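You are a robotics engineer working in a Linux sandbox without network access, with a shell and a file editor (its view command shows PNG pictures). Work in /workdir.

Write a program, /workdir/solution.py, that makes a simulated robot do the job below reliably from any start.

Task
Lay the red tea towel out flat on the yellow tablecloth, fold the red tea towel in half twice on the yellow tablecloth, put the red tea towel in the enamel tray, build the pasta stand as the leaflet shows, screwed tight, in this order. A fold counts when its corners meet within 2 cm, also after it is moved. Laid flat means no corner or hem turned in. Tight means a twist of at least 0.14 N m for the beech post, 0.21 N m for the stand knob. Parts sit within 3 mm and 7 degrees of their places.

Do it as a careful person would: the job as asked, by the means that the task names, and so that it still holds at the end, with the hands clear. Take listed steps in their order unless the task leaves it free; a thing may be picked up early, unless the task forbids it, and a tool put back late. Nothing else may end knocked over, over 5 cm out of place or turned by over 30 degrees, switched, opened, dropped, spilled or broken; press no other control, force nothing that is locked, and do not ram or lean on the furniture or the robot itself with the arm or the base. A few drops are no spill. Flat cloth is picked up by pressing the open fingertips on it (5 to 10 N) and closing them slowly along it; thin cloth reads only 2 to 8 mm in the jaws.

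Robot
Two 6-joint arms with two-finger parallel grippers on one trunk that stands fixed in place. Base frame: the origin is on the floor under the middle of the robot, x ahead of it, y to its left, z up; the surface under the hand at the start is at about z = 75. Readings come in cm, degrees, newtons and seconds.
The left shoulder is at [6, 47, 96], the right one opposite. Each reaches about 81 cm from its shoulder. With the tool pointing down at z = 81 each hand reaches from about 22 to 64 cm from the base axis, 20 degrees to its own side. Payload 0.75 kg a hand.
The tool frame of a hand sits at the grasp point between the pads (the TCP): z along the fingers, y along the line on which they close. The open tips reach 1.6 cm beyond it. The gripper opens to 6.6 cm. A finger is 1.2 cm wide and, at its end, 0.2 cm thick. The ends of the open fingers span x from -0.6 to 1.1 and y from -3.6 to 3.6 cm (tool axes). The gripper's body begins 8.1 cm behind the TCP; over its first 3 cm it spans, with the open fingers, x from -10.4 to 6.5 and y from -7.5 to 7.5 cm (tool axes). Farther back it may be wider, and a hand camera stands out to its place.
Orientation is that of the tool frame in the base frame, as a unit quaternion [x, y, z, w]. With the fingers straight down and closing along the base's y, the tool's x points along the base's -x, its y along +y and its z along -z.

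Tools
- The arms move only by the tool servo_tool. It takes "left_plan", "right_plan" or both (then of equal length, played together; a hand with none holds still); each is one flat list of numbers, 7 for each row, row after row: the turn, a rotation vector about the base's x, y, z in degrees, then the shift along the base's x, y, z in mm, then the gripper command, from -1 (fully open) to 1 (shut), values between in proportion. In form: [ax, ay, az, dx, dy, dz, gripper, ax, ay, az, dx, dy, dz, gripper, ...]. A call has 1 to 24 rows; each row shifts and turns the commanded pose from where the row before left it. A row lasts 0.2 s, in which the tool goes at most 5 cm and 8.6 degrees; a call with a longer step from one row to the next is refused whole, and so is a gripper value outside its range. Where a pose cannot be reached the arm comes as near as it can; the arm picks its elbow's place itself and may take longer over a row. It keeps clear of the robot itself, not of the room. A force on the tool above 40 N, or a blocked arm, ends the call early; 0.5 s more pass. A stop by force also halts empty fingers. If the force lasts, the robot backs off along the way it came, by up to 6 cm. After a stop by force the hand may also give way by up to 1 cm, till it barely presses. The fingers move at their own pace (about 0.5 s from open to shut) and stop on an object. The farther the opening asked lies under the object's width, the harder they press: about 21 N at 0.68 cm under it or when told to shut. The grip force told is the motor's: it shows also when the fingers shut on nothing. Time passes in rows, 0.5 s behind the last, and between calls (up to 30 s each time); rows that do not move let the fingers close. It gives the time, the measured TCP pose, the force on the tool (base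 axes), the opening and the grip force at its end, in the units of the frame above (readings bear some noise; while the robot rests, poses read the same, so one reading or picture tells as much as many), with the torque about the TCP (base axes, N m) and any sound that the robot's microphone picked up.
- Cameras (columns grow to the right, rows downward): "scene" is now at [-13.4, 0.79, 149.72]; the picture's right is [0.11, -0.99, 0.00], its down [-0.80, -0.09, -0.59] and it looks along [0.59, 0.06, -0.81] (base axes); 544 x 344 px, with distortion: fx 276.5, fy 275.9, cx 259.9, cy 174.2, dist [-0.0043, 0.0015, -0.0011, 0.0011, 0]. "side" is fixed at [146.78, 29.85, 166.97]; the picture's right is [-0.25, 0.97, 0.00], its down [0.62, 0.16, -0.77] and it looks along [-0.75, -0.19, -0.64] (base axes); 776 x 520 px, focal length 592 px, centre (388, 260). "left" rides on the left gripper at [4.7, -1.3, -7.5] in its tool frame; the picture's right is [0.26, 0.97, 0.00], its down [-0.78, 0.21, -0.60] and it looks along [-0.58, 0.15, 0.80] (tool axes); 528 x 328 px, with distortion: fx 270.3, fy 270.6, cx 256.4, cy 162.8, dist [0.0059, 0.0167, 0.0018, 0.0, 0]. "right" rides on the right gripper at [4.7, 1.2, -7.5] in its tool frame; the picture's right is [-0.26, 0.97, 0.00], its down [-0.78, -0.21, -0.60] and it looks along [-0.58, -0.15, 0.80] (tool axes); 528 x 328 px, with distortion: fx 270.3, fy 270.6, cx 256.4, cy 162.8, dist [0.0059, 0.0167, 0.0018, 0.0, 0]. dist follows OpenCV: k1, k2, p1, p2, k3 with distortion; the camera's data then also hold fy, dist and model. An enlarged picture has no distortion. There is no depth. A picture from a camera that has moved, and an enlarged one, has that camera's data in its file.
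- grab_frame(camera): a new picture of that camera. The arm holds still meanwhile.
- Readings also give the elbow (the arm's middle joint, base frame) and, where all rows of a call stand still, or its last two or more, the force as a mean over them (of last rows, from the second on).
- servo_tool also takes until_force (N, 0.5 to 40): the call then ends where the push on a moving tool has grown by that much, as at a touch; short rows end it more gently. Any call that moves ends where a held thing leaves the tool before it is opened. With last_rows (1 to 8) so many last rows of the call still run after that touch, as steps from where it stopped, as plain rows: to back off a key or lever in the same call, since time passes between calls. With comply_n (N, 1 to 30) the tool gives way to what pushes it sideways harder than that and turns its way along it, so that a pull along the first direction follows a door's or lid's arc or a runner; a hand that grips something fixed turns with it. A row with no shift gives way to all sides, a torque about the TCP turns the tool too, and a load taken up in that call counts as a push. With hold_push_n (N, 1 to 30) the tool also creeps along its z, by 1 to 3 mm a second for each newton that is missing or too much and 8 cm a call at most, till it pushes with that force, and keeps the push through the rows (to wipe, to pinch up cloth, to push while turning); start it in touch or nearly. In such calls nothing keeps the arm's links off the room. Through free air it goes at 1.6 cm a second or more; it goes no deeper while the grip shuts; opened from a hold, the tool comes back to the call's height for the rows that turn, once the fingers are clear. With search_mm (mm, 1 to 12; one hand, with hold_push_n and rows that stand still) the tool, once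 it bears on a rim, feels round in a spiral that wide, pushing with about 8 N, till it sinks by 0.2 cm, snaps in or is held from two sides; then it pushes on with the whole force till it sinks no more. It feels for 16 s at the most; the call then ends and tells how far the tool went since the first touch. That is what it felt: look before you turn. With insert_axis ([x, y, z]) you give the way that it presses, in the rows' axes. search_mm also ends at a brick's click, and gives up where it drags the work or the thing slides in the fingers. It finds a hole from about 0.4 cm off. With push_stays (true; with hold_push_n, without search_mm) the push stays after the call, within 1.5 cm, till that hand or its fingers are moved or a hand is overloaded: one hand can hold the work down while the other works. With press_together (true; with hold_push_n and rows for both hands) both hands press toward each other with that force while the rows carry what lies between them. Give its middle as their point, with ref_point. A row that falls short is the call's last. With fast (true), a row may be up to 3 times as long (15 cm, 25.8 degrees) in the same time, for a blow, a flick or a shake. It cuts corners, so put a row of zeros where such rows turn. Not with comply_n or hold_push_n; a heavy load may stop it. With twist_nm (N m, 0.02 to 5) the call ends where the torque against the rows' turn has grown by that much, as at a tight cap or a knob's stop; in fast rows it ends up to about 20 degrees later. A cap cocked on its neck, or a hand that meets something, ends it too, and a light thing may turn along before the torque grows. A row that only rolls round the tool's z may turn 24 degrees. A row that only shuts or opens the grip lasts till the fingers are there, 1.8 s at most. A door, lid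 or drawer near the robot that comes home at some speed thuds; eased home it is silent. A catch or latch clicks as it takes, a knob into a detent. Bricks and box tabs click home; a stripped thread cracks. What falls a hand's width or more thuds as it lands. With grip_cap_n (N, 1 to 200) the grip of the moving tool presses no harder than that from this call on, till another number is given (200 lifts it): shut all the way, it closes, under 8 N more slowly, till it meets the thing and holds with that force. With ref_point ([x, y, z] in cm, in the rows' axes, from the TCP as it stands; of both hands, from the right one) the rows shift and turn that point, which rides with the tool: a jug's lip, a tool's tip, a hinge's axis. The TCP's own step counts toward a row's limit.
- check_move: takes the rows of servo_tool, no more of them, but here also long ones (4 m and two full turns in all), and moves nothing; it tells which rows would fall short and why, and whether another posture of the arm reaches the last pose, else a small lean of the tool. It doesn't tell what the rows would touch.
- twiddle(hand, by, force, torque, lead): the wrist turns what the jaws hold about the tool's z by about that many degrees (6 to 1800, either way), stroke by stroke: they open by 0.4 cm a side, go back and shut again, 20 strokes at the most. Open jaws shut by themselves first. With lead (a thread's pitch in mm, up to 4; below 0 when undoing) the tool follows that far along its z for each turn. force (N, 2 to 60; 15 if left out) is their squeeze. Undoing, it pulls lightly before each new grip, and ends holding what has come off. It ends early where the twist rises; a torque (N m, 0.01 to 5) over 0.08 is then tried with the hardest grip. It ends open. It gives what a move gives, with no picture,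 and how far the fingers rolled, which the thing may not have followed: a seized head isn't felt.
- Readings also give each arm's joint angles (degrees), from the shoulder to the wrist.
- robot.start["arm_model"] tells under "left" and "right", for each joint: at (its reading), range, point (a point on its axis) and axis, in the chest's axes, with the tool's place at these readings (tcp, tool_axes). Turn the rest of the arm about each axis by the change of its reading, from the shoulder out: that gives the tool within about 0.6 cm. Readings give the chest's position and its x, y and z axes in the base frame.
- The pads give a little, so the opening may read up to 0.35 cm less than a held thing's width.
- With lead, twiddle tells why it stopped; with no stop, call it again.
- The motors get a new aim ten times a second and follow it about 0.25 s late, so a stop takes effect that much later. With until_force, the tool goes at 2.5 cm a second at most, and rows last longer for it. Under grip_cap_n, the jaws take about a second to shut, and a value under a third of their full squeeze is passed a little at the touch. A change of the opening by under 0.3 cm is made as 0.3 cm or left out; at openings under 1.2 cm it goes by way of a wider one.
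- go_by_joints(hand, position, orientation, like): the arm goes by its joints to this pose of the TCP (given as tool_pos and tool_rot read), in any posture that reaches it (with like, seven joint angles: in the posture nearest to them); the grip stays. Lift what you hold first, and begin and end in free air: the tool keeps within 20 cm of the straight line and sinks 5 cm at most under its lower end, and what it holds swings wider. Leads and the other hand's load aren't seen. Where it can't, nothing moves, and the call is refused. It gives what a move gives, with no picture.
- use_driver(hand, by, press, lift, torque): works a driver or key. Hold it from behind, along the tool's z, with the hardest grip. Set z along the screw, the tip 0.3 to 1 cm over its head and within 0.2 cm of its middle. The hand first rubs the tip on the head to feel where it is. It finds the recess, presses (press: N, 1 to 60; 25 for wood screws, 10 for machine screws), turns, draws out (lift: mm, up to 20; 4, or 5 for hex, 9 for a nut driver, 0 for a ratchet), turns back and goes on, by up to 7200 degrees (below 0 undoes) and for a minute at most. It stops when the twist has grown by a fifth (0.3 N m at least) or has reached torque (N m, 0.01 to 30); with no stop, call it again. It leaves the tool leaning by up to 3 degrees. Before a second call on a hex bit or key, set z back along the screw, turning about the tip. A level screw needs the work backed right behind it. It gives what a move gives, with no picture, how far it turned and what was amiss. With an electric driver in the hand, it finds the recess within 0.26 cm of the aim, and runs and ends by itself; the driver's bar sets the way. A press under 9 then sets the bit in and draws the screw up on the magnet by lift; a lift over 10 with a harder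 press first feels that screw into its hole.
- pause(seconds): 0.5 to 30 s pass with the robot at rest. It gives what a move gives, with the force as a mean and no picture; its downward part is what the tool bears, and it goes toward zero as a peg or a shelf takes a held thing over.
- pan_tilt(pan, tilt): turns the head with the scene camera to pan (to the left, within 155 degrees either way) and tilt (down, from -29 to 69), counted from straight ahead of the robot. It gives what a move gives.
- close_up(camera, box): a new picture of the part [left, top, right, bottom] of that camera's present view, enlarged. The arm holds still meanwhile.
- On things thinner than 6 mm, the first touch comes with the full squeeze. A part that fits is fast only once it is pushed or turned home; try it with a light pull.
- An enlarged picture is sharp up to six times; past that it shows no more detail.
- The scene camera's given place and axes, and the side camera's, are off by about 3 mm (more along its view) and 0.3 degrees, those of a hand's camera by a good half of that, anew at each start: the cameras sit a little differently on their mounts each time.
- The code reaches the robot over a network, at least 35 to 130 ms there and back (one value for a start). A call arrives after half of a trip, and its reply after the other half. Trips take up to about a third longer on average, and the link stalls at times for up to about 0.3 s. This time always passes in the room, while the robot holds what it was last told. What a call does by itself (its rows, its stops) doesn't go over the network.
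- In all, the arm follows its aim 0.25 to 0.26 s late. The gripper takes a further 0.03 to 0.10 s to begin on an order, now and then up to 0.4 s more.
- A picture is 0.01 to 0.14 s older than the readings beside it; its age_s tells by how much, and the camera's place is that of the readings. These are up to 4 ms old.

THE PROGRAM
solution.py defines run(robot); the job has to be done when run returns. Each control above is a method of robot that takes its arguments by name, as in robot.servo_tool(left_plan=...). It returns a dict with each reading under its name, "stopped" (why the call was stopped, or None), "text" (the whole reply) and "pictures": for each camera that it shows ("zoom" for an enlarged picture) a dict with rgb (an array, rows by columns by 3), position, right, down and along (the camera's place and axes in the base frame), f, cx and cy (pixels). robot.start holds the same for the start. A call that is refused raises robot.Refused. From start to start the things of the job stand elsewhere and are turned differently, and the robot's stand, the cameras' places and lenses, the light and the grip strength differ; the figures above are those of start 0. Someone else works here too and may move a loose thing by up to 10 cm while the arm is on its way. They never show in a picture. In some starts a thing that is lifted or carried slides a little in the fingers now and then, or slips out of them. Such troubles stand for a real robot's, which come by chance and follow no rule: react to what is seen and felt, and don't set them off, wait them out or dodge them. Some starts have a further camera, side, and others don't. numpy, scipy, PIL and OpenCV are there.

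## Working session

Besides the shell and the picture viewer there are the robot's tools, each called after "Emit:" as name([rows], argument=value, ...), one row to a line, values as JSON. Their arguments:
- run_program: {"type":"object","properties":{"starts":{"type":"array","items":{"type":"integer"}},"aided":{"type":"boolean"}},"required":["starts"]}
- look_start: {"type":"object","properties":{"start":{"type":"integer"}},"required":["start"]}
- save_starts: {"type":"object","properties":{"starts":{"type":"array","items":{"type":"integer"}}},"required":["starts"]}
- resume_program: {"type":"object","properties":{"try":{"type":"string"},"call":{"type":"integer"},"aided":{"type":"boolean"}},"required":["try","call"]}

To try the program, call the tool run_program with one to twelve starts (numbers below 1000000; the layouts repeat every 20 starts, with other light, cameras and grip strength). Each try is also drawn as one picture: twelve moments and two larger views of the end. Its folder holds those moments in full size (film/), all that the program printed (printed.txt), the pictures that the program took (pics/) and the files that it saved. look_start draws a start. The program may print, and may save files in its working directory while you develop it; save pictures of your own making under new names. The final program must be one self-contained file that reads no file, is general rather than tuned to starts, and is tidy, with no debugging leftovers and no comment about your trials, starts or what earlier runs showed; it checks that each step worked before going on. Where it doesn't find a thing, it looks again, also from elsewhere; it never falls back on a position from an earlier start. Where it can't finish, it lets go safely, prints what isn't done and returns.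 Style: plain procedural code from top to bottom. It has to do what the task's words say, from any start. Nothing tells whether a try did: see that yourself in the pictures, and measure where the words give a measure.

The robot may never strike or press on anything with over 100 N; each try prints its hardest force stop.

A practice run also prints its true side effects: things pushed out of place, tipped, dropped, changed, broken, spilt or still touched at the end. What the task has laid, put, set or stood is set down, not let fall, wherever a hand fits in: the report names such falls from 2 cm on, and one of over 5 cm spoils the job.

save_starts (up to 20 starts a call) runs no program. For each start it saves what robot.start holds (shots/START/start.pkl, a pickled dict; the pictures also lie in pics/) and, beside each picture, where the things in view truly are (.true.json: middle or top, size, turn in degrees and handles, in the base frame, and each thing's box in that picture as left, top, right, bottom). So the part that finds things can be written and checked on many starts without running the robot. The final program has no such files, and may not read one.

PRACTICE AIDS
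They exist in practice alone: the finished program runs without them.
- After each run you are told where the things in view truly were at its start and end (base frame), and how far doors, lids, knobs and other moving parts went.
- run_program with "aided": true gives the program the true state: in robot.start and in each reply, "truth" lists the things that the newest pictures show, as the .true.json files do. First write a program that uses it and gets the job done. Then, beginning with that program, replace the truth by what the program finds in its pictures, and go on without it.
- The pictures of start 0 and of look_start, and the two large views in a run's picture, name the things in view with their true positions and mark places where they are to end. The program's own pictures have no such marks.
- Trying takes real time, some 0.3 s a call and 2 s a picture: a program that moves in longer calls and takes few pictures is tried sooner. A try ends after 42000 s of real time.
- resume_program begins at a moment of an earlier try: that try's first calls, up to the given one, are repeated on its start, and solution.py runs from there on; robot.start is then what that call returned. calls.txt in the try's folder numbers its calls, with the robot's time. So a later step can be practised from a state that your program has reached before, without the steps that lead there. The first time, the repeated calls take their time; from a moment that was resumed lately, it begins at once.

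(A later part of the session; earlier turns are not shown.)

View /workdir/tmp/m.png

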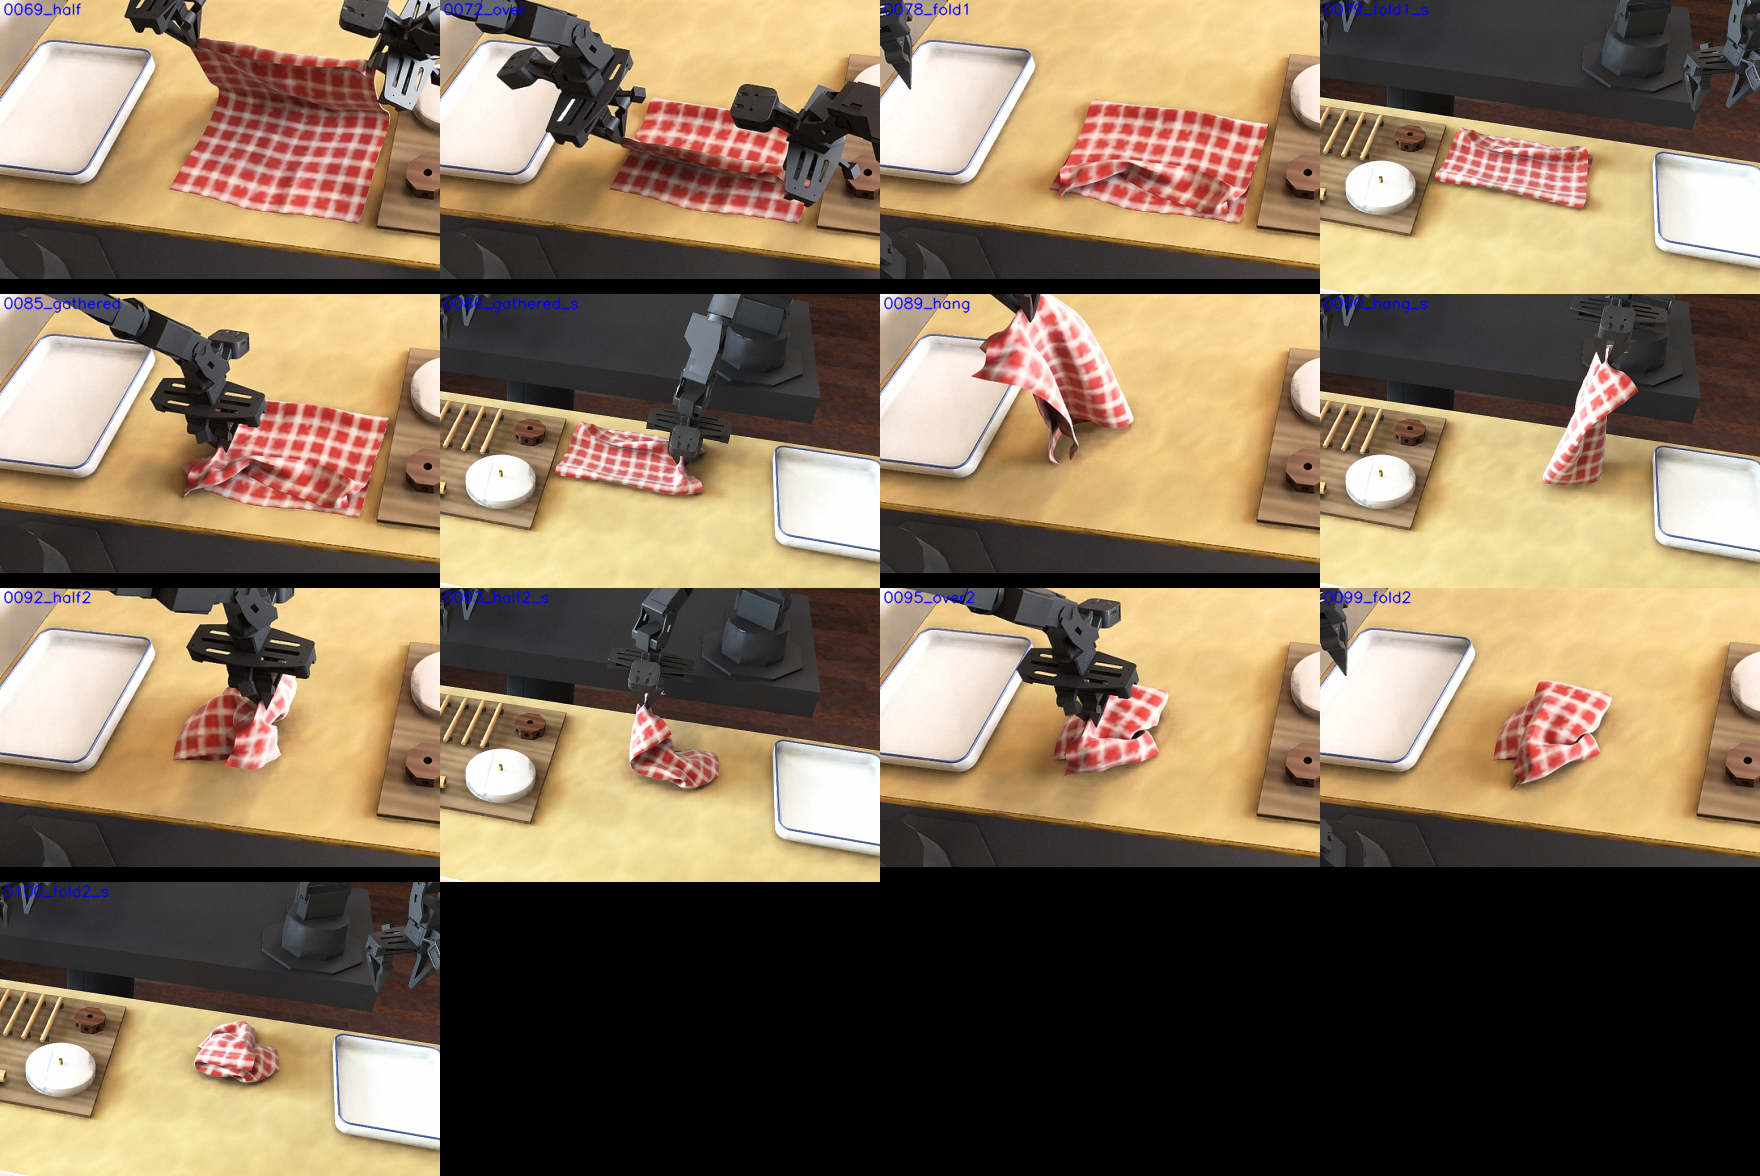

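```bash
cd /workdir && ls src runs tmp | head -100 && wc -l src/*.py
```

```text
runs:
002_start0
003_start0
004_start0
004_start4
005_start0
006_start3
007_start3
008_start0
009_start2
009_start3
009_start6
009_start7
009_start9
010_start2
011_start0
012_start0
013_start0
014_start0
015_start0
016_start0
017_start0
018_start0
019_start0
020_start0
021_start0
022_start0
023_start0
024_start0

src:
_e.py
cloth.py
core.py
dev.py
e1.py
e10.py
e11.py
e12.py
e13.py
e14.py
e2.py
e3.py
e4.py
e5.py
e6.py
e7.py
e8.py
e9.py
exp1.py
exp2.py
parts.py
towel.py
vision.py
x.py

tmp:
d1.py
dry.py
err0.pkl
err4.pkl
m.png
mont.py
o.txt
pnp0.py
t1.py
t10.py
t11.py
t12.py
t2.py
t3.py
t4.py
t5.py
t6.py
t7.py
t8.py
t9.py
u.py
v.py
   46 src/_e.py
   98 src/cloth.py
  351 src/core.py
   41 src/dev.py
   34 src/e1.py
   30 src/e10.py
   36 src/e11.py
   31 src/e12.py
   25 src/e13.py
   21 src/e14.py
   28 src/e2.py
   33 src/e3.py
   40 src/e4.py
   71 src/e5.py
   56 src/e6.py
   24 src/e7.py
   23 src/e8.py
   25 src/e9.py
   35 src/exp1.py
   26 src/exp2.py
  213 src/parts.py
  142 src/towel.py
  358 src/vision.py
   25 src/x.py
 1812 total
```

```bash
cd /workdir && cat src/core.py
```

```text
import cv2
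import numpy as np
from scipy import fft
from scipy.optimize import least_squares
from scipy.spatial import ConvexHull
from scipy.spatial.transform import Rotation

# Lengths are in cm and angles in degrees, in the base frame as the scene camera sees it.
HANDS = ("left", "right")
JOINTS = [0, 1, 3, 4, 5, 6]
UP = np.array([0.0, 0.0, 1.0])
ORIGIN = np.zeros(3)
LEVEL = np.eye(3)
TABLE = 75.0
OPEN = 6.6
TIP = 1.6
REACH = 59.5  # from the shoulder to the wrist
PLAY = np.array([0.12, 1.05, 0.33, 0.1, 0.12, 0.12])  # how far each joint trails its aim by friction

S = {}  # what is known of the robot and the things


class Failed(Exception):
    """A step could not be done."""


# ---------------------------------------------------------------- geometry

def vec(*a):
    return np.array(a, float)


def unit(v):
    v = np.asarray(v, float)
    return v / (np.linalg.norm(v, axis=-1, keepdims=True) + 1e-12)


def norm(v):
    return float(np.linalg.norm(v))


def rot(v):
    """Rotation matrix of a rotation vector."""
    return cv2.Rodrigues(np.radians(np.asarray(v, float)))[0]


def rotvec(R):
    return Rotation.from_matrix(R).as_rotvec(degrees=True)


def turn_onto(a, b):
    """The smallest rotation that takes the direction a to b."""
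    normal = np.cross(unit(a), unit(b))
    return rot(unit(normal) * angle(a, b))


def angle(a, b):
    return float(np.degrees(np.arccos(np.clip(unit(a) @ unit(b), -1, 1))))


def heading(yaw):
    return vec(np.cos(np.radians(yaw)), np.sin(np.radians(yaw)), 0)


def bearing(v):
    return float(np.degrees(np.arctan2(v[1], v[0])))


def wrap(a, period=360):
    return (a + period / 2) % period - period / 2


def at_height(p, z):
    return vec(p[0], p[1], z)


def apart(a, b):
    """Level distance."""
    return float(np.hypot(a[0] - b[0], a[1] - b[1]))


def tool(yaw, lean=0.0):
    """Fingers down, the hand camera looking toward yaw, the fingers leaning that way by lean."""
    return rot(yaw * UP) @ rot((0, -lean, 0)) @ np.diag([-1.0, 1.0, -1.0])


# ---------------------------------------------------------------- arm model

def forward(hand, q):
    """Tool position, tool axes and Jacobian at the joint angles q, as the motors tell them."""
    m = S["model"][hand]
    R, t = LEVEL, ORIGIN
    axes, points = [], []
    for a, c, d in zip(m["axis"], m["point"], q - m["at"]):
        axes.append(R @ a)
        points.append(R @ c + t)
        turn = rot(a * d)
        R, t = R @ turn, t + R @ (c - turn @ c)
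    p, axes = R @ m["tcp"] + t, np.array(axes)
    return p, R @ m["axes"], np.vstack([np.radians(np.cross(axes, p - np.array(points))).T, axes.T])


def actual(hand, q, errors=None):
    """The same for the real arm: errors holds its joint offsets, its base's shift and tilt, and its sag."""
    e = S["errors"][hand] if errors is None else errors
    upper, fore, wrist = np.sin(np.radians([q[1] + 11, q[1] + q[2], q[1] + q[2] + q[4]]))
    p, R, J = forward(hand, q + e[:6] + vec(0, e[11] * (upper + fore - 1.4) / 2, e[12] * (fore - 1), 0, e[13] * wrist, 0))
    tilt = rot((e[9], e[10], 0))
    return tilt @ (p - shoulder(hand)) + shoulder(hand) + e[6:9], tilt @ R, J


def shoulder(hand):
    return S["model"][hand]["point"][1]


def inverse(hand, p, R, q, model=actual, stiff=0.3):
    """Joint angles near q for a tool pose, and whether they reach it."""
    low, high = S["model"][hand]["range"].T
    weight = vec(1, 1, 1, stiff, stiff, stiff)
    q = np.array(q, float)
    for _ in range(40):
        p0, R0, J = model(hand, q)
        e = np.r_[p - p0, rotvec(R @ R0.T)] * weight
        if norm(e) < 0.002:
            break
        J = J * weight[:, None]
        step = np.linalg.solve(J.T @ J + 1e-4 * np.eye(6), J.T @ e)
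        q = np.clip(q + step * min(1, 20 / (abs(step).max() + 1e-9)), low + 3, high - 3)
    return q, norm(e) < 0.05


def posture(hand, p, R):
    """Joint angles with the elbow up and the wrist bent down for a tool pose, or None."""
    m = S["model"][hand]
    way = bearing(p - 20 * R[:, 2] - shoulder(hand))
    base = m["at"][0] + wrap(way - bearing(m["point"][4] - shoulder(hand))) * np.sign(m["axis"][0][2])
    seeds = [vec(base, 25, 70, 0, 70, roll) for roll in range(-150, 151, 30)]
    q, reached = inverse(hand, p, R, min(seeds, key=lambda s: norm(rotvec(forward(hand, s)[1] @ R.T))))
    return q if reached and q[2] > 18 and q[4] > 12 and abs(q[3]) < 110 else None


def setup(robot):
    start = robot.start
    S.clear()
    S.update(robot=robot, model={}, errors={}, mount={}, lens={}, q={}, slack={}, grip={}, opening={}, force={}, sights={})
    origin, axes = vec(*start["chest position"]), np.array(start["chest axes"], float).T
    for hand in HANDS:
        m = start["arm_model"][hand]
        S["model"][hand] = dict(
            at=vec(*m["at"])[JOINTS], range=np.array(m["range"])[JOINTS],
            point=np.array(m["point"])[JOINTS] @ axes.T + origin, axis=unit(np.array(m["axis"])[JOINTS] @ axes.T),
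            tcp=axes @ m["tcp"] + origin, axes=Rotation.from_matrix(axes @ np.array(m["tool_axes"]).T).as_matrix())
        S["errors"][hand], S["slack"][hand], S["sights"][hand] = np.zeros(14), np.zeros(6), []
        S["grip"][hand] = start[hand + "_opening"]
    note(start)


def note(reply):
    """Keeps the readings of a reply; the joint angles are sharpened by the finer tool readings."""
    for hand in HANDS:
        if hand + "_tool_pos" in reply:
            q = vec(*reply[hand + "_joint angles"])[JOINTS]
            p, R, J = forward(hand, q)
            e = np.r_[reply[hand + "_tool_pos"] - p, rotvec(Rotation.from_quat(reply[hand + "_tool_rot"]).as_matrix() @ R.T)]
            weight = vec(5, 5, 5, 1, 1, 1)
            J = J * weight[:, None]
            S["q"][hand] = q + np.linalg.solve(J.T @ J + np.eye(6), J.T @ (e * weight))
            S["opening"][hand] = reply[hand + "_opening"]
            S["force"][hand] = vec(*reply.get(hand + "_mean force", reply[hand + "_contact_force"]))
            S["reply"] = reply
    return reply


def call(name, **args):
    return note(getattr(S["robot"], name)(**args))


def pose(hand):
    return actual(hand, S["q"][hand])[:2]


# ---------------------------------------------------------------- moving

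def row(a, b, opening, share=1.0):
    """A row of servo_tool that goes that share of the way from the aim a to the aim b."""
    turn, shift = rotvec(b[1] @ a[1].T), 10 * (b[0] - a[0])
    return [float(v) for v in (*turn * share, *shift * share, np.clip(1 - 2 * opening / OPEN, -1, 1))]


def still(openings):
    """Rows in which only the fingers move."""
    return sum((row((ORIGIN, LEVEL), (ORIGIN, LEVEL), opening) for opening in openings), [])


def follow(ways, openings=None, rest=1, free=True, **options):
    """Takes the arms along ways, {hand: [joint angles, ...]}, in step, leading each joint by its friction.

    With free false, what an arm falls short of its way is remembered as the push that it keeps up.
    """
    S["grip"].update(openings or {})
    targets, plans, size = {}, {hand: [] for hand in ways}, 3 if options.get("fast") else 1
    for hand, way in ways.items():
        q, slack = S["q"][hand], S["slack"][hand]
        targets[hand] = [q + slack]
        for k, step in enumerate(way):
            slack = np.clip(np.clip(slack, -PLAY, PLAY) + PLAY * (step - q) / 0.03, -PLAY, PLAY)
            targets[hand] += [q + slack] * (k == 0) + [step + slack]
            q = step
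    aims = {hand: [forward(hand, q) for q in qs] for hand, qs in targets.items()}
    if all(abs(qs[1] - qs[0]).max() < 0.5 for qs in targets.values()):
        aims = {hand: poses[:1] + poses[2:] for hand, poses in aims.items()}
    for k in range(1, min(map(len, aims.values()))):
        whole = [row(poses[k - 1], poses[k], 0) for poses in aims.values()]
        n = int(max(max(norm(r[:3]) / 8.4, norm(r[3:6]) / 49) for r in whole) / size) + 1
        for hand, poses in aims.items():
            plans[hand] += row(poses[k - 1], poses[k], S["grip"][hand], 1 / n) * n
    plans = {hand + "_plan": rows + still([S["grip"][hand]] * rest) for hand, rows in plans.items()}
    for first in range(0, min(map(len, plans.values())), 24 * 7):
        reply = call("servo_tool", **{name: rows[first:first + 24 * 7] for name, rows in plans.items()}, **options)
        if reply["stopped"]:
            break
    for hand in ways:
        slack = targets[hand][-1] - S["q"][hand]
        S["slack"][hand] = np.zeros(6) if reply["stopped"] else np.clip(slack, -PLAY, PLAY) if free else slack
    return reply


def lines(paths, step=3.0):
    """Joint angles along straight lines from where the tools are through their poses, {hand: [(p, R), ...]}, in step."""
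    paths = {hand: [pose(hand), *poses] for hand, poses in paths.items()}
    ways = {hand: [S["q"][hand]] for hand in paths}
    for leg in range(1, min(map(len, paths.values()))):
        legs = {hand: (*path[leg - 1], path[leg][0] - path[leg - 1][0], rotvec(path[leg][1] @ path[leg - 1][1].T)) for hand, path in paths.items()}
        n = int(max(max(norm(by) / step, norm(turn) / min(max(7.5, 1.6 * step), 4 * step)) for _, _, by, turn in legs.values())) + 1
        for hand, (p, R, by, turn) in legs.items():
            for k in range(1, n + 1):
                q, reached = inverse(hand, p + by * k / n, rot(turn * k / n) @ R, ways[hand][-1])
                if not reached and norm(actual(hand, q)[0] - p - by * k / n) > 0.7:
                    raise Failed(f"the {hand} arm does not reach {np.round(p + by).tolist()}")
                ways[hand].append(q)
    return {hand: way[1:] for hand, way in ways.items()}


def carry(paths, step=2.5, least=0.08, **options):
    """Takes what the hands hold along their paths, and tells whether they still hold it."""
    ways = lines(paths, step)
    for _ in range(4):
        stopped = follow(ways, **options)["stopped"]
        if not stopped or min(S["opening"][hand] for hand in ways) < least:
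            break
        done = int(np.argmin(sum(np.linalg.norm(np.array(way) - S["q"][hand], axis=1) for hand, way in ways.items())))
        ways = {hand: way[min(done + 1, len(way) - 1):] for hand, way in ways.items()}
    return min(S["opening"][hand] for hand in ways) >= least


def straight(hand, poses, step=3.0):
    return lines({hand: poses}, step)[hand]


def move(hand, p, R=None, step=3.0, opening=None, **options):
    R = pose(hand)[1] if R is None else R
    return follow({hand: straight(hand, [(np.array(p, float), R)], step)}, None if opening is None else {hand: opening}, **options)


def shift(hand, by, **options):
    return move(hand, pose(hand)[0] + by, **options)


def swing(hand, p, R, step=4.0, opening=None):
    """Goes through free air by the joints, never lower than the lower of both ends."""
    goal = posture(hand, np.array(p, float), R)
    if goal is None:
        raise Failed(f"the {hand} arm does not reach {np.round(p).tolist()}")
    q0, (p0, _) = S["q"][hand], pose(hand)
    n = int(max(1.2 * norm(p - p0) / step, abs(goal - q0).max() / (2 * step))) + 1
    way = []
    for k in range(1, n + 1):
        q = q0 + (goal - q0) * k / n
        here, axes, _ = actual(hand, q)
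        way.append(inverse(hand, at_height(here, max(here[2], p0[2] + (p[2] - p0[2]) * k / n)), axes, q)[0])
    return follow({hand: way}, None if opening is None else {hand: opening})


def drawn_in(hand, p, R):
    """The point p, drawn level toward the shoulder as far as it takes to reach it."""
    arm = p - 20 * R[:, 2] - shoulder(hand)
    room = np.sqrt(REACH ** 2 - arm[2] ** 2)
    return p - at_height(arm, 0) * max(0, 1 - room / apart(arm, ORIGIN))


def rise(hand, height, step=4.0, **options):
    here, R = pose(hand)
    if here[2] < height - 0.5:
        levels = np.linspace(here[2], height, int((height - here[2]) / step) + 2)[1:]
        follow({hand: straight(hand, [(drawn_in(hand, at_height(here, z), R), R) for z in levels], step + 1)}, **options)


def travel(hand, p, R, height, step=4.0, opening=None):
    """Goes up to height, across, and down to the pose."""
    rise(hand, height, step, rest=0)
    levels = np.linspace(max(height, p[2]), p[2], int(max(height - p[2], 0) / step) + 2)
    swing(hand, drawn_in(hand, at_height(p, levels[0]), R), R, step, opening)
    if norm(pose(hand)[0] - p) > 0.8:
        follow({hand: straight(hand, [(drawn_in(hand, at_height(p, z), R), R) for z in levels[1:-1]] + [(p, R)], step + 1)})


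def settle(hand, p, R, within=0.06, point=ORIGIN, tries=6):
    """Brings the tool, and most exactly its point (tool axes), to the pose against the joints' friction."""
    for _ in range(tries):
        here, axes, J = actual(hand, S["q"][hand])
        off, turned = p + R @ point - here - axes @ point, rotvec(R @ axes.T)
        if norm(off) < within and norm(turned) < 0.35 + 3 * within:
            return True
        if norm(off) > 0.6 or norm(turned) > 1.5:
            move(hand, p, R, step=0.8)
            continue
        J = np.vstack([J[:3] + np.radians(np.cross(J[3:].T, axes @ point)).T, 0.09 * J[3:]])
        wanted, best = np.r_[off, 0.09 * turned], None
        for choice in range(1, 64):
            used = np.array([choice >> j & 1 for j in range(6)], bool)
            step = np.zeros(6)
            step[used] = np.linalg.lstsq(J[:, used], wanted, rcond=None)[0]
            jumps = np.maximum(0.14 - abs(step), 0) * used * np.linalg.norm(J, axis=0)
            cost = norm(J @ step - wanted) ** 2 + jumps @ jumps + 1e-4 * used.sum()
            if best is None or cost < best[0]:
                best = cost, step
        follow({hand: [S["q"][hand] + best[1]]})
    return False


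def reach(hand, p, R=None, within=0.4, step=3.0, **options):
    """Moves straight to a pose, and moves on if the soft joints leave the tool short of it."""
    R = pose(hand)[1] if R is None else R
    for _ in range(3):
        reply = move(hand, p, R, step, **options)
        if reply["stopped"] or norm(pose(hand)[0] - p) < within:
            break
    return reply


def pushed(hand, way):
    """Notes that the joints are loaded by a push of the tool along way."""
    torque = actual(hand, S["q"][hand])[2][:3].T @ unit(way)
    S["slack"][hand] = PLAY * np.clip(torque / 0.1, -1, 1)


def grip(hand, opening, **options):
    """Moves only the fingers, and returns the opening that they reach."""
    S["grip"][hand] = opening
    call("servo_tool", **{hand + "_plan": still([opening] * 2)}, **options)
    return S["opening"][hand]
```

```bash
cd /workdir && cat src/towel.py src/cloth.py src/dev.py src/x.py
```

```text
# ---------------------------------------------------------------- handling the towel

FINGERTIP = vec(0.35, 0, TIP)
GAPE, BITE = 5.0, 5.1  # how wide a pinch begins, and how far from the edge it then holds the cloth
INSET = BITE - GAPE / 2


def fingertips(hand, point, height, yaw):
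    """The tool pose with the fingertips at that height over point, closing across yaw; the fingers lean only as far as the reach asks."""
    point = at_height(point, TABLE + height)
    out = bearing(point - shoulder(hand))
    toward = out + wrap(yaw - out, 180) * (height < 1)
    for lean in range(0, 84, 2):
        R = rot(lean * heading(toward - 90)) @ tool(yaw)
        if norm(point - R @ (FINGERTIP + 20 * UP) - shoulder(hand)) < REACH - 1:
            break
    return point - R @ FINGERTIP, R


def tips(hand):
    p, R = pose(hand)
    return p + R @ FINGERTIP


def hover(spots, opening):
    """Brings the fingertips to just above the cloth, {hand: (point, yaw)}."""
    for hand, (point, yaw) in spots.items():
        p, R = fingertips(hand, point, 0.6, yaw)
        travel(hand, p + 4 * UP, R, TABLE + 8, 4.5, opening)
        reach(hand, p, R, 0.5, 2.0)


def press(hands, openings, push):
    """Presses the fingertips on the cloth while the fingers move through openings."""
    for _ in range(3):
        if not call("servo_tool", **{hand + "_plan": still(openings) for hand in hands}, hold_push_n=push, insert_axis=[0, 0, -1])["stopped"]:
            break
        openings = [o for o in openings if o < max(S["opening"][hand] for hand in hands)] + openings[-1:]
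    for hand in hands:
        S["grip"][hand] = openings[-1]
        pushed(hand, -UP)


def pinch(spots):
    """Pinches up the cloth, {hand: (point, yaw)}, and tells whether each hand has some."""
    hover(spots, GAPE)
    press(spots, [GAPE] * 5 + [4.2, 3.3, 2.4, 1.4, 0, 0], 7)
    return min(S["opening"][hand] for hand in spots) > 0.08


def gather(edge, inward, bite=4.7, gap=1.0):
    """The left hand pins all layers bite inside an edge with one finger, and sweeps the edge up to it with the other."""
    out, gape = bearing(edge - shoulder("left")), bite + gap
    yaw = out + wrap(bearing(inward) + 90 - out, 180)
    hover({"left": (edge + (bite - gape / 2) * inward, yaw)}, gape)
    press(["left"], [gape] * 4, 7)
    openings = list(np.linspace(gape, 1.3, 11)[1:]) + [0, 0, 0]
    shifts = np.r_[0.3, -np.diff([gape, *openings]) / 2][:-1] + np.r_[0, np.zeros(12)]
    rows = [row((ORIGIN, LEVEL), (by * inward, LEVEL), opening) for by, opening in zip(shifts, [gape] * 2 + openings)]
    rows += [still([0])] * 2
    for _ in range(3):
        if not call("servo_tool", left_plan=sum(rows, []), hold_push_n=7, insert_axis=[0, 0, -1])["stopped"]:
            break
        rows = [r for r in rows if (1 - r[6]) * OPEN / 2 < S["opening"]["left"] + 0.01]
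    S["grip"]["left"] = 0
    pushed("left", -UP)
    return yaw


def slide(p, to, yaw, turn=0.0):
    """The left hand presses its open fingertips on the cloth at p and slides it along."""
    hover({"left": (p, yaw)}, 6)
    press(["left"], [6] * 5, 4)
    here, R = pose("left")
    move("left", here + at_height(to - p, 0), rot(turn * UP) @ R, 0.9, hold_push_n=4, insert_axis=[0, 0, -1])
    pushed("left", -UP)
    rise("left", TABLE + 8, rest=0)


def let_go(*hands, width=GAPE, lift=6):
    S["grip"].update({hand: width for hand in hands})
    call("servo_tool", **{hand + "_plan": still([width] * 2) for hand in hands})
    follow(lines({hand: [(drawn_in(hand, pose(hand)[0] + lift * UP, pose(hand)[1]), pose(hand)[1])] for hand in hands}), rest=0)


def aside(hand="left"):
    """Takes a hand just out of the scene camera's view of the towel."""
    side = np.sign(shoulder(hand)[1])
    travel(hand, shoulder(hand) + (vec(25, 13, -3) if side > 0 else vec(20, 35, -3)), tool(25 if side > 0 else 70), TABLE + 8, step=4.7)


def see_towel(z=TABLE + 0.2):
    pic = look("scene", box_corners((21, 66), (8, 62), (TABLE,)))
    m = table_map(pic, z)
    m["outline"], m["pic"] = largest(m["towel"]), pic
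    m["corners"] = places(four_corners(m["outline"]))
    return m


def matched(corners, goal):
    """The corners in the order in which they lie nearest to those of goal."""
    return min((np.roll(corners, k, 0) for k in range(4)), key=lambda c: ((c - goal) ** 2).sum())


def inward_at(corners, k):
    return unit(unit(corners[k - 1] - corners[k]) + unit(corners[k - 3] - corners[k]))


def move_tray(tray, goal):
    """Slides the tray by its outer wall."""
    (p0, R0), (p1, R1) = ((at_height(c + heading(yaw + 90) * TRAY[1] / 2, TABLE + RIM + 0.2), tool(yaw)) for c, yaw in (tray, goal))
    travel("left", p0 + 4 * UP, R0, TABLE + 10, opening=4)
    reach("left", p0, R0, step=1.5)
    grip("left", 0)
    reach("left", p1 + 0.2 * UP, R1, step=1.2)
    let_go("left")


def drag(p, across, path, turn=0.0):
    """The left hand pinches the cloth at p, closing along across, and takes its fingertips along path: (point, height), ..."""
    out = bearing(p - shoulder("left"))
    yaw = out + wrap(bearing(across) + 90 - out, 180)
    held = pinch({"left": (p, yaw)})
    hs('drag')
    if held:
        held = carry({"left": [fingertips("left", *spot, yaw + turn * k / len(path)) for k, spot in enumerate([(p, 1.5), *path])]})
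    hs('end')
    let_go("left")
    return held


def pull_corner(corners, goal, k):
    """Draws a corner of the towel out to its place."""
    now, then = inward_at(corners, k), inward_at(goal, k)
    return drag(corners[k] + INSET * now, now, [(goal[k] + (BITE - 0.5) * then, 2.5)], wrap(bearing(then) - bearing(now)))


def both(steps, step=2.5, **options):
    """Both hands carry the towel; each step gives (point, height, yaw) for the right and the left fingertips."""
    return carry({hand: [fingertips(hand, *s[k]) for s in steps] for k, hand in enumerate(("right", "left"))}, step, **options)


# ---------------------------------------------------------------- seeing the towel

AREA, CELL = ((16, 80), (-2, 70)), 0.2
TOWEL = (37.5, 27.1)
TRAY, RIM = (24.6, 19.1), 2.9


def disc(radius):
    n = 2 * int(round(radius / CELL)) + 1
    return cv2.getStructuringElement(cv2.MORPH_ELLIPSE, (n, n))


def cells(points):
    """Rows and columns in a map of the area."""
    return (np.asarray(points)[..., :2] - vec(AREA[0][0], AREA[1][0])) / CELL


def places(cells, z=TABLE):
    xy = np.asarray(cells) * CELL + vec(AREA[0][0], AREA[1][0])
    return np.concatenate([xy, np.full_like(xy[..., :1], z)], -1)


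def largest(mask):
    """The outline of the largest patch of a map, as rows and columns."""
    outlines = cv2.findContours(mask.astype(np.uint8), cv2.RETR_EXTERNAL, cv2.CHAIN_APPROX_NONE)[0]
    return max(outlines, key=cv2.contourArea)[:, 0, ::-1] if outlines else np.zeros((0, 2), int)


def filled(outline, like):
    return cv2.fillPoly(np.zeros(like.shape[:2], np.uint8), [np.round(outline[:, ::-1]).astype(np.int32)], 1) > 0


def tints(rgb, shown):
    """How much redder, bluer and lighter than the tablecloth each place is."""
    r, g, b = np.log(cv2.GaussianBlur(rgb.astype(np.float32) + 6, (0, 0), 0.7)).transpose(2, 0, 1)
    yellow = shown & (r - g < 0.35) & (g - b > 0.2) & (r > 4.7)
    return [c - np.median(c[yellow if yellow.any() else shown]) for c in (r - g, b - g, r)]


def table_map(pic, z=TABLE + 0.2):
    """Maps of where the picture shows the towel and the bare tablecloth."""
    rgb, _, shown = top_view(pic, z, CELL, AREA)
    redder, bluer, lighter = tints(rgb, shown)
    red = shown & (redder > 0.3) & (bluer > 0.12) & (lighter > -1.1)
    checks = largest(cv2.morphologyEx(red.astype(np.uint8), cv2.MORPH_CLOSE, disc(1.3)))
    towel = np.zeros_like(red)
    if len(checks) > 40:
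        core = filled(checks, red)
        near = cv2.dilate(core.astype(np.uint8), disc(1.0)) > 0
        usual = np.median(bluer[core])
        pale = (bluer > 0.55 * usual) & (bluer < usual + 0.09) & (lighter > -0.33)
        towel = filled(largest(cv2.morphologyEx((core | near & pale).astype(np.uint8), cv2.MORPH_OPEN, disc(0.2))), red)
    bare = shown & (abs(redder) < 0.2) & (bluer < 0.13 + 0.25 * np.minimum(lighter, 0))
    return dict(towel=towel, bare=bare, shown=shown, rgb=rgb, tints=(redder, bluer, lighter))


def four_corners(outline):
    """The four points of an outline that span the most of it, counter-clockwise from above."""
    hull = outline[ConvexHull(outline).vertices].astype(float)
    gap = hull[None] - hull[:, None]
    side = gap[:, :, None, 0] * gap[:, None, :, 1] - gap[:, :, None, 1] * gap[:, None, :, 0]
    a, c = np.unravel_index(np.argmax(side.max(2) - side.min(2)), side.shape[:2])
    return hull[[a, side[a, c].argmin(), c, side[a, c].argmax()]]


def tray_in(pic):
    """The middle of the tray and the way its length points, from its blue rim; or None."""
    m = table_map(pic, TABLE + RIM)
    redder, bluer, lighter = m["tints"]
    white = (m["shown"] & (bluer > 0.2) & (redder < 0.02) & (lighter > -0.45) & ~m["towel"]).astype(np.uint8)
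    outline = largest(cv2.morphologyEx(white, cv2.MORPH_OPEN, disc(1.5)))
    if len(outline) < 200:
        return None
    dish = filled(outline[ConvexHull(outline).vertices], white)
    blue = np.clip(bluer - redder - np.median((bluer - redder)[dish]), 0, 0.2)
    box = cv2.boxPoints(cv2.minAreaRect(outline.astype(np.float32)))
    way = bearing(max(box[1] - box[0], box[2] - box[1], key=norm))
    best = at_height(places(box.mean(0)), TABLE), wrap(way, 180)
    for step in (0.5, 0.15):
        line = np.arange(-6, 7) * step
        tries = [(best[0] + vec(x, y, 0), best[1] + 2 * a) for x in line for y in line for a in line[::2]]
        scores = sample(cv2.GaussianBlur(blue, (0, 0), 0.8 * step / CELL), cells([border(*t, TRAY, 2) for t in tries])[..., ::-1]).mean(1)
        best = tries[np.argmax(scores)]
    return best if scores.max() > 0.03 else None


def rectangle(middle, yaw, size):
    """Corners counter-clockwise from the near right one."""
    return middle + np.array([a * size[0] * heading(yaw) + b * size[1] * heading(yaw + 90) for a, b in ((-1, -1), (1, -1), (1, 1), (-1, 1))]) / 2


def border(middle, yaw, size, gap=0.0):
    """Points along the sides of a rectangle, but not within gap of its corners."""
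    corners = rectangle(middle, yaw, size)
    ends = [(a + gap * unit(b - a), b - gap * unit(b - a)) for a, b in zip(corners, np.roll(corners, -1, 0))]
    return np.vstack([np.linspace(a, b, 14) for a, b in ends])


import pickle, base64, zlib, traceback, time
np.set_printoptions(precision=2, suppress=True, linewidth=200)
T0 = time.time()
def log(*a):
    with open('log.txt', 'a') as f:
        print(f"[{S.get('reply', {}).get('time_s', 0):.0f}#{S.get('calls', 0)} {time.time()-T0:.0f}]", *[round(x, 2) if isinstance(x, float) else x for x in a], file=f)
def lean_copy(x):
    if isinstance(x, dict):
        return {k: lean_copy(v) for k, v in x.items() if k not in ('robot', 'pictures', 'truth') and not isinstance(k, tuple) and not (k == 'rgb' and 'eye' in x)}
    if isinstance(x, list): return [lean_copy(v) for v in x]
    return x
def checkpoint(name):
    pickle.dump(lean_copy(S), open(f'cp_{name}.pkl', 'wb')); log('checkpoint', name)
def dump(name, x):
    pickle.dump(x, open(name + '.pkl', 'wb'))
def call(name, **args):
    r = note(getattr(S["robot"], name)(**args))
    S['calls'] = S.get('calls', 0) + 1
    if 'truth' in r: S['truth'] = r['truth']
    if r.get('stopped'): log('  stopped:', name, str(r['stopped'])[:150])
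    return r
def truth(name=None):
    t = S['truth']; t = t['things'] if isinstance(t, dict) else t
    return t if name is None else next((o for o in t if name in o['name']), None)
def resume(robot):
    if not STATE: return False
    S.clear(); S.update(pickle.loads(zlib.decompress(base64.b64decode(STATE)))); S['robot'] = robot
    return True
def keep(name, pic):
    dump(f"pic_{S['calls']:04d}_{name}", {k: v for k, v in pic.items() if not isinstance(k, tuple)})
    return pic
def begin(robot, hands=HANDS):
    if resume(robot): return
    setup(robot); mount_cameras(robot.start); survey()
    log({k: v[0] for k, v in S['parts'].items()})
    for hand in hands:
        r = calibrate(hand, VIEWS[hand]); log(hand, len(r) // 6, S['errors'][hand], float(np.sqrt((r ** 2).mean())))
        park(hand)
    checkpoint('cal')
OFF = vec(0.4, 0.25, 0)
def tc():
    t = truth('tea towel'); c = np.array(t['own_corners'])[[1, 2, 3, 0]] + OFF
    return c
def tw(name, side=False, **a):
    m = see_towel(**a); keep(name, m['pic'])
    t = truth('tea towel'); log(name, t and (tc().round(1).ravel(), t['lies_open'], t['top_z']), 'seen', m['corners'][:, :2].ravel().round(1), m['towel'].sum() * CELL ** 2)
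    if side: sv(name)
    return m
def sv(name):
    if 'side' in S['robot'].start.get('pictures', {'side': 1}) or 1:
        try: dump(f"pic_{S['calls']+1:04d}_{name}_s", call('close_up', camera='side', box=[330, 130, 690, 371])['pictures']['zoom']['rgb'])
        except Exception as e: log(e)
def hs(name=''):
    log('   ', name, *[f"{h} {tips(h).round(1)} o{S['opening'][h]} F{S['force'][h].round(1)}" for h in HANDS])
def fresh(robot):
    old = pickle.loads(zlib.decompress(base64.b64decode(STATE)))
    setup(robot); mount_cameras(robot.start)
    for k in ('errors', 'mount', 'parts'): S[k] = old[k]
    follow(lines({'left': [(shoulder('left') + vec(27, 12, 3), tool(20))], 'right': [(shoulder('right') + vec(22, 33, 3), tool(50))]}, 4.5)); point_head(8, 50)
def again(robot, calls):
    # resume at any call: calibration from the stored state, readings from robot.start
    resume(robot); note(robot.start); S['calls'] = calls
    for h in HANDS:
        S['slack'][h] = np.zeros(6); S['grip'][h] = 0 if S['opening'][h] < 1.5 else S['opening'][h]
```

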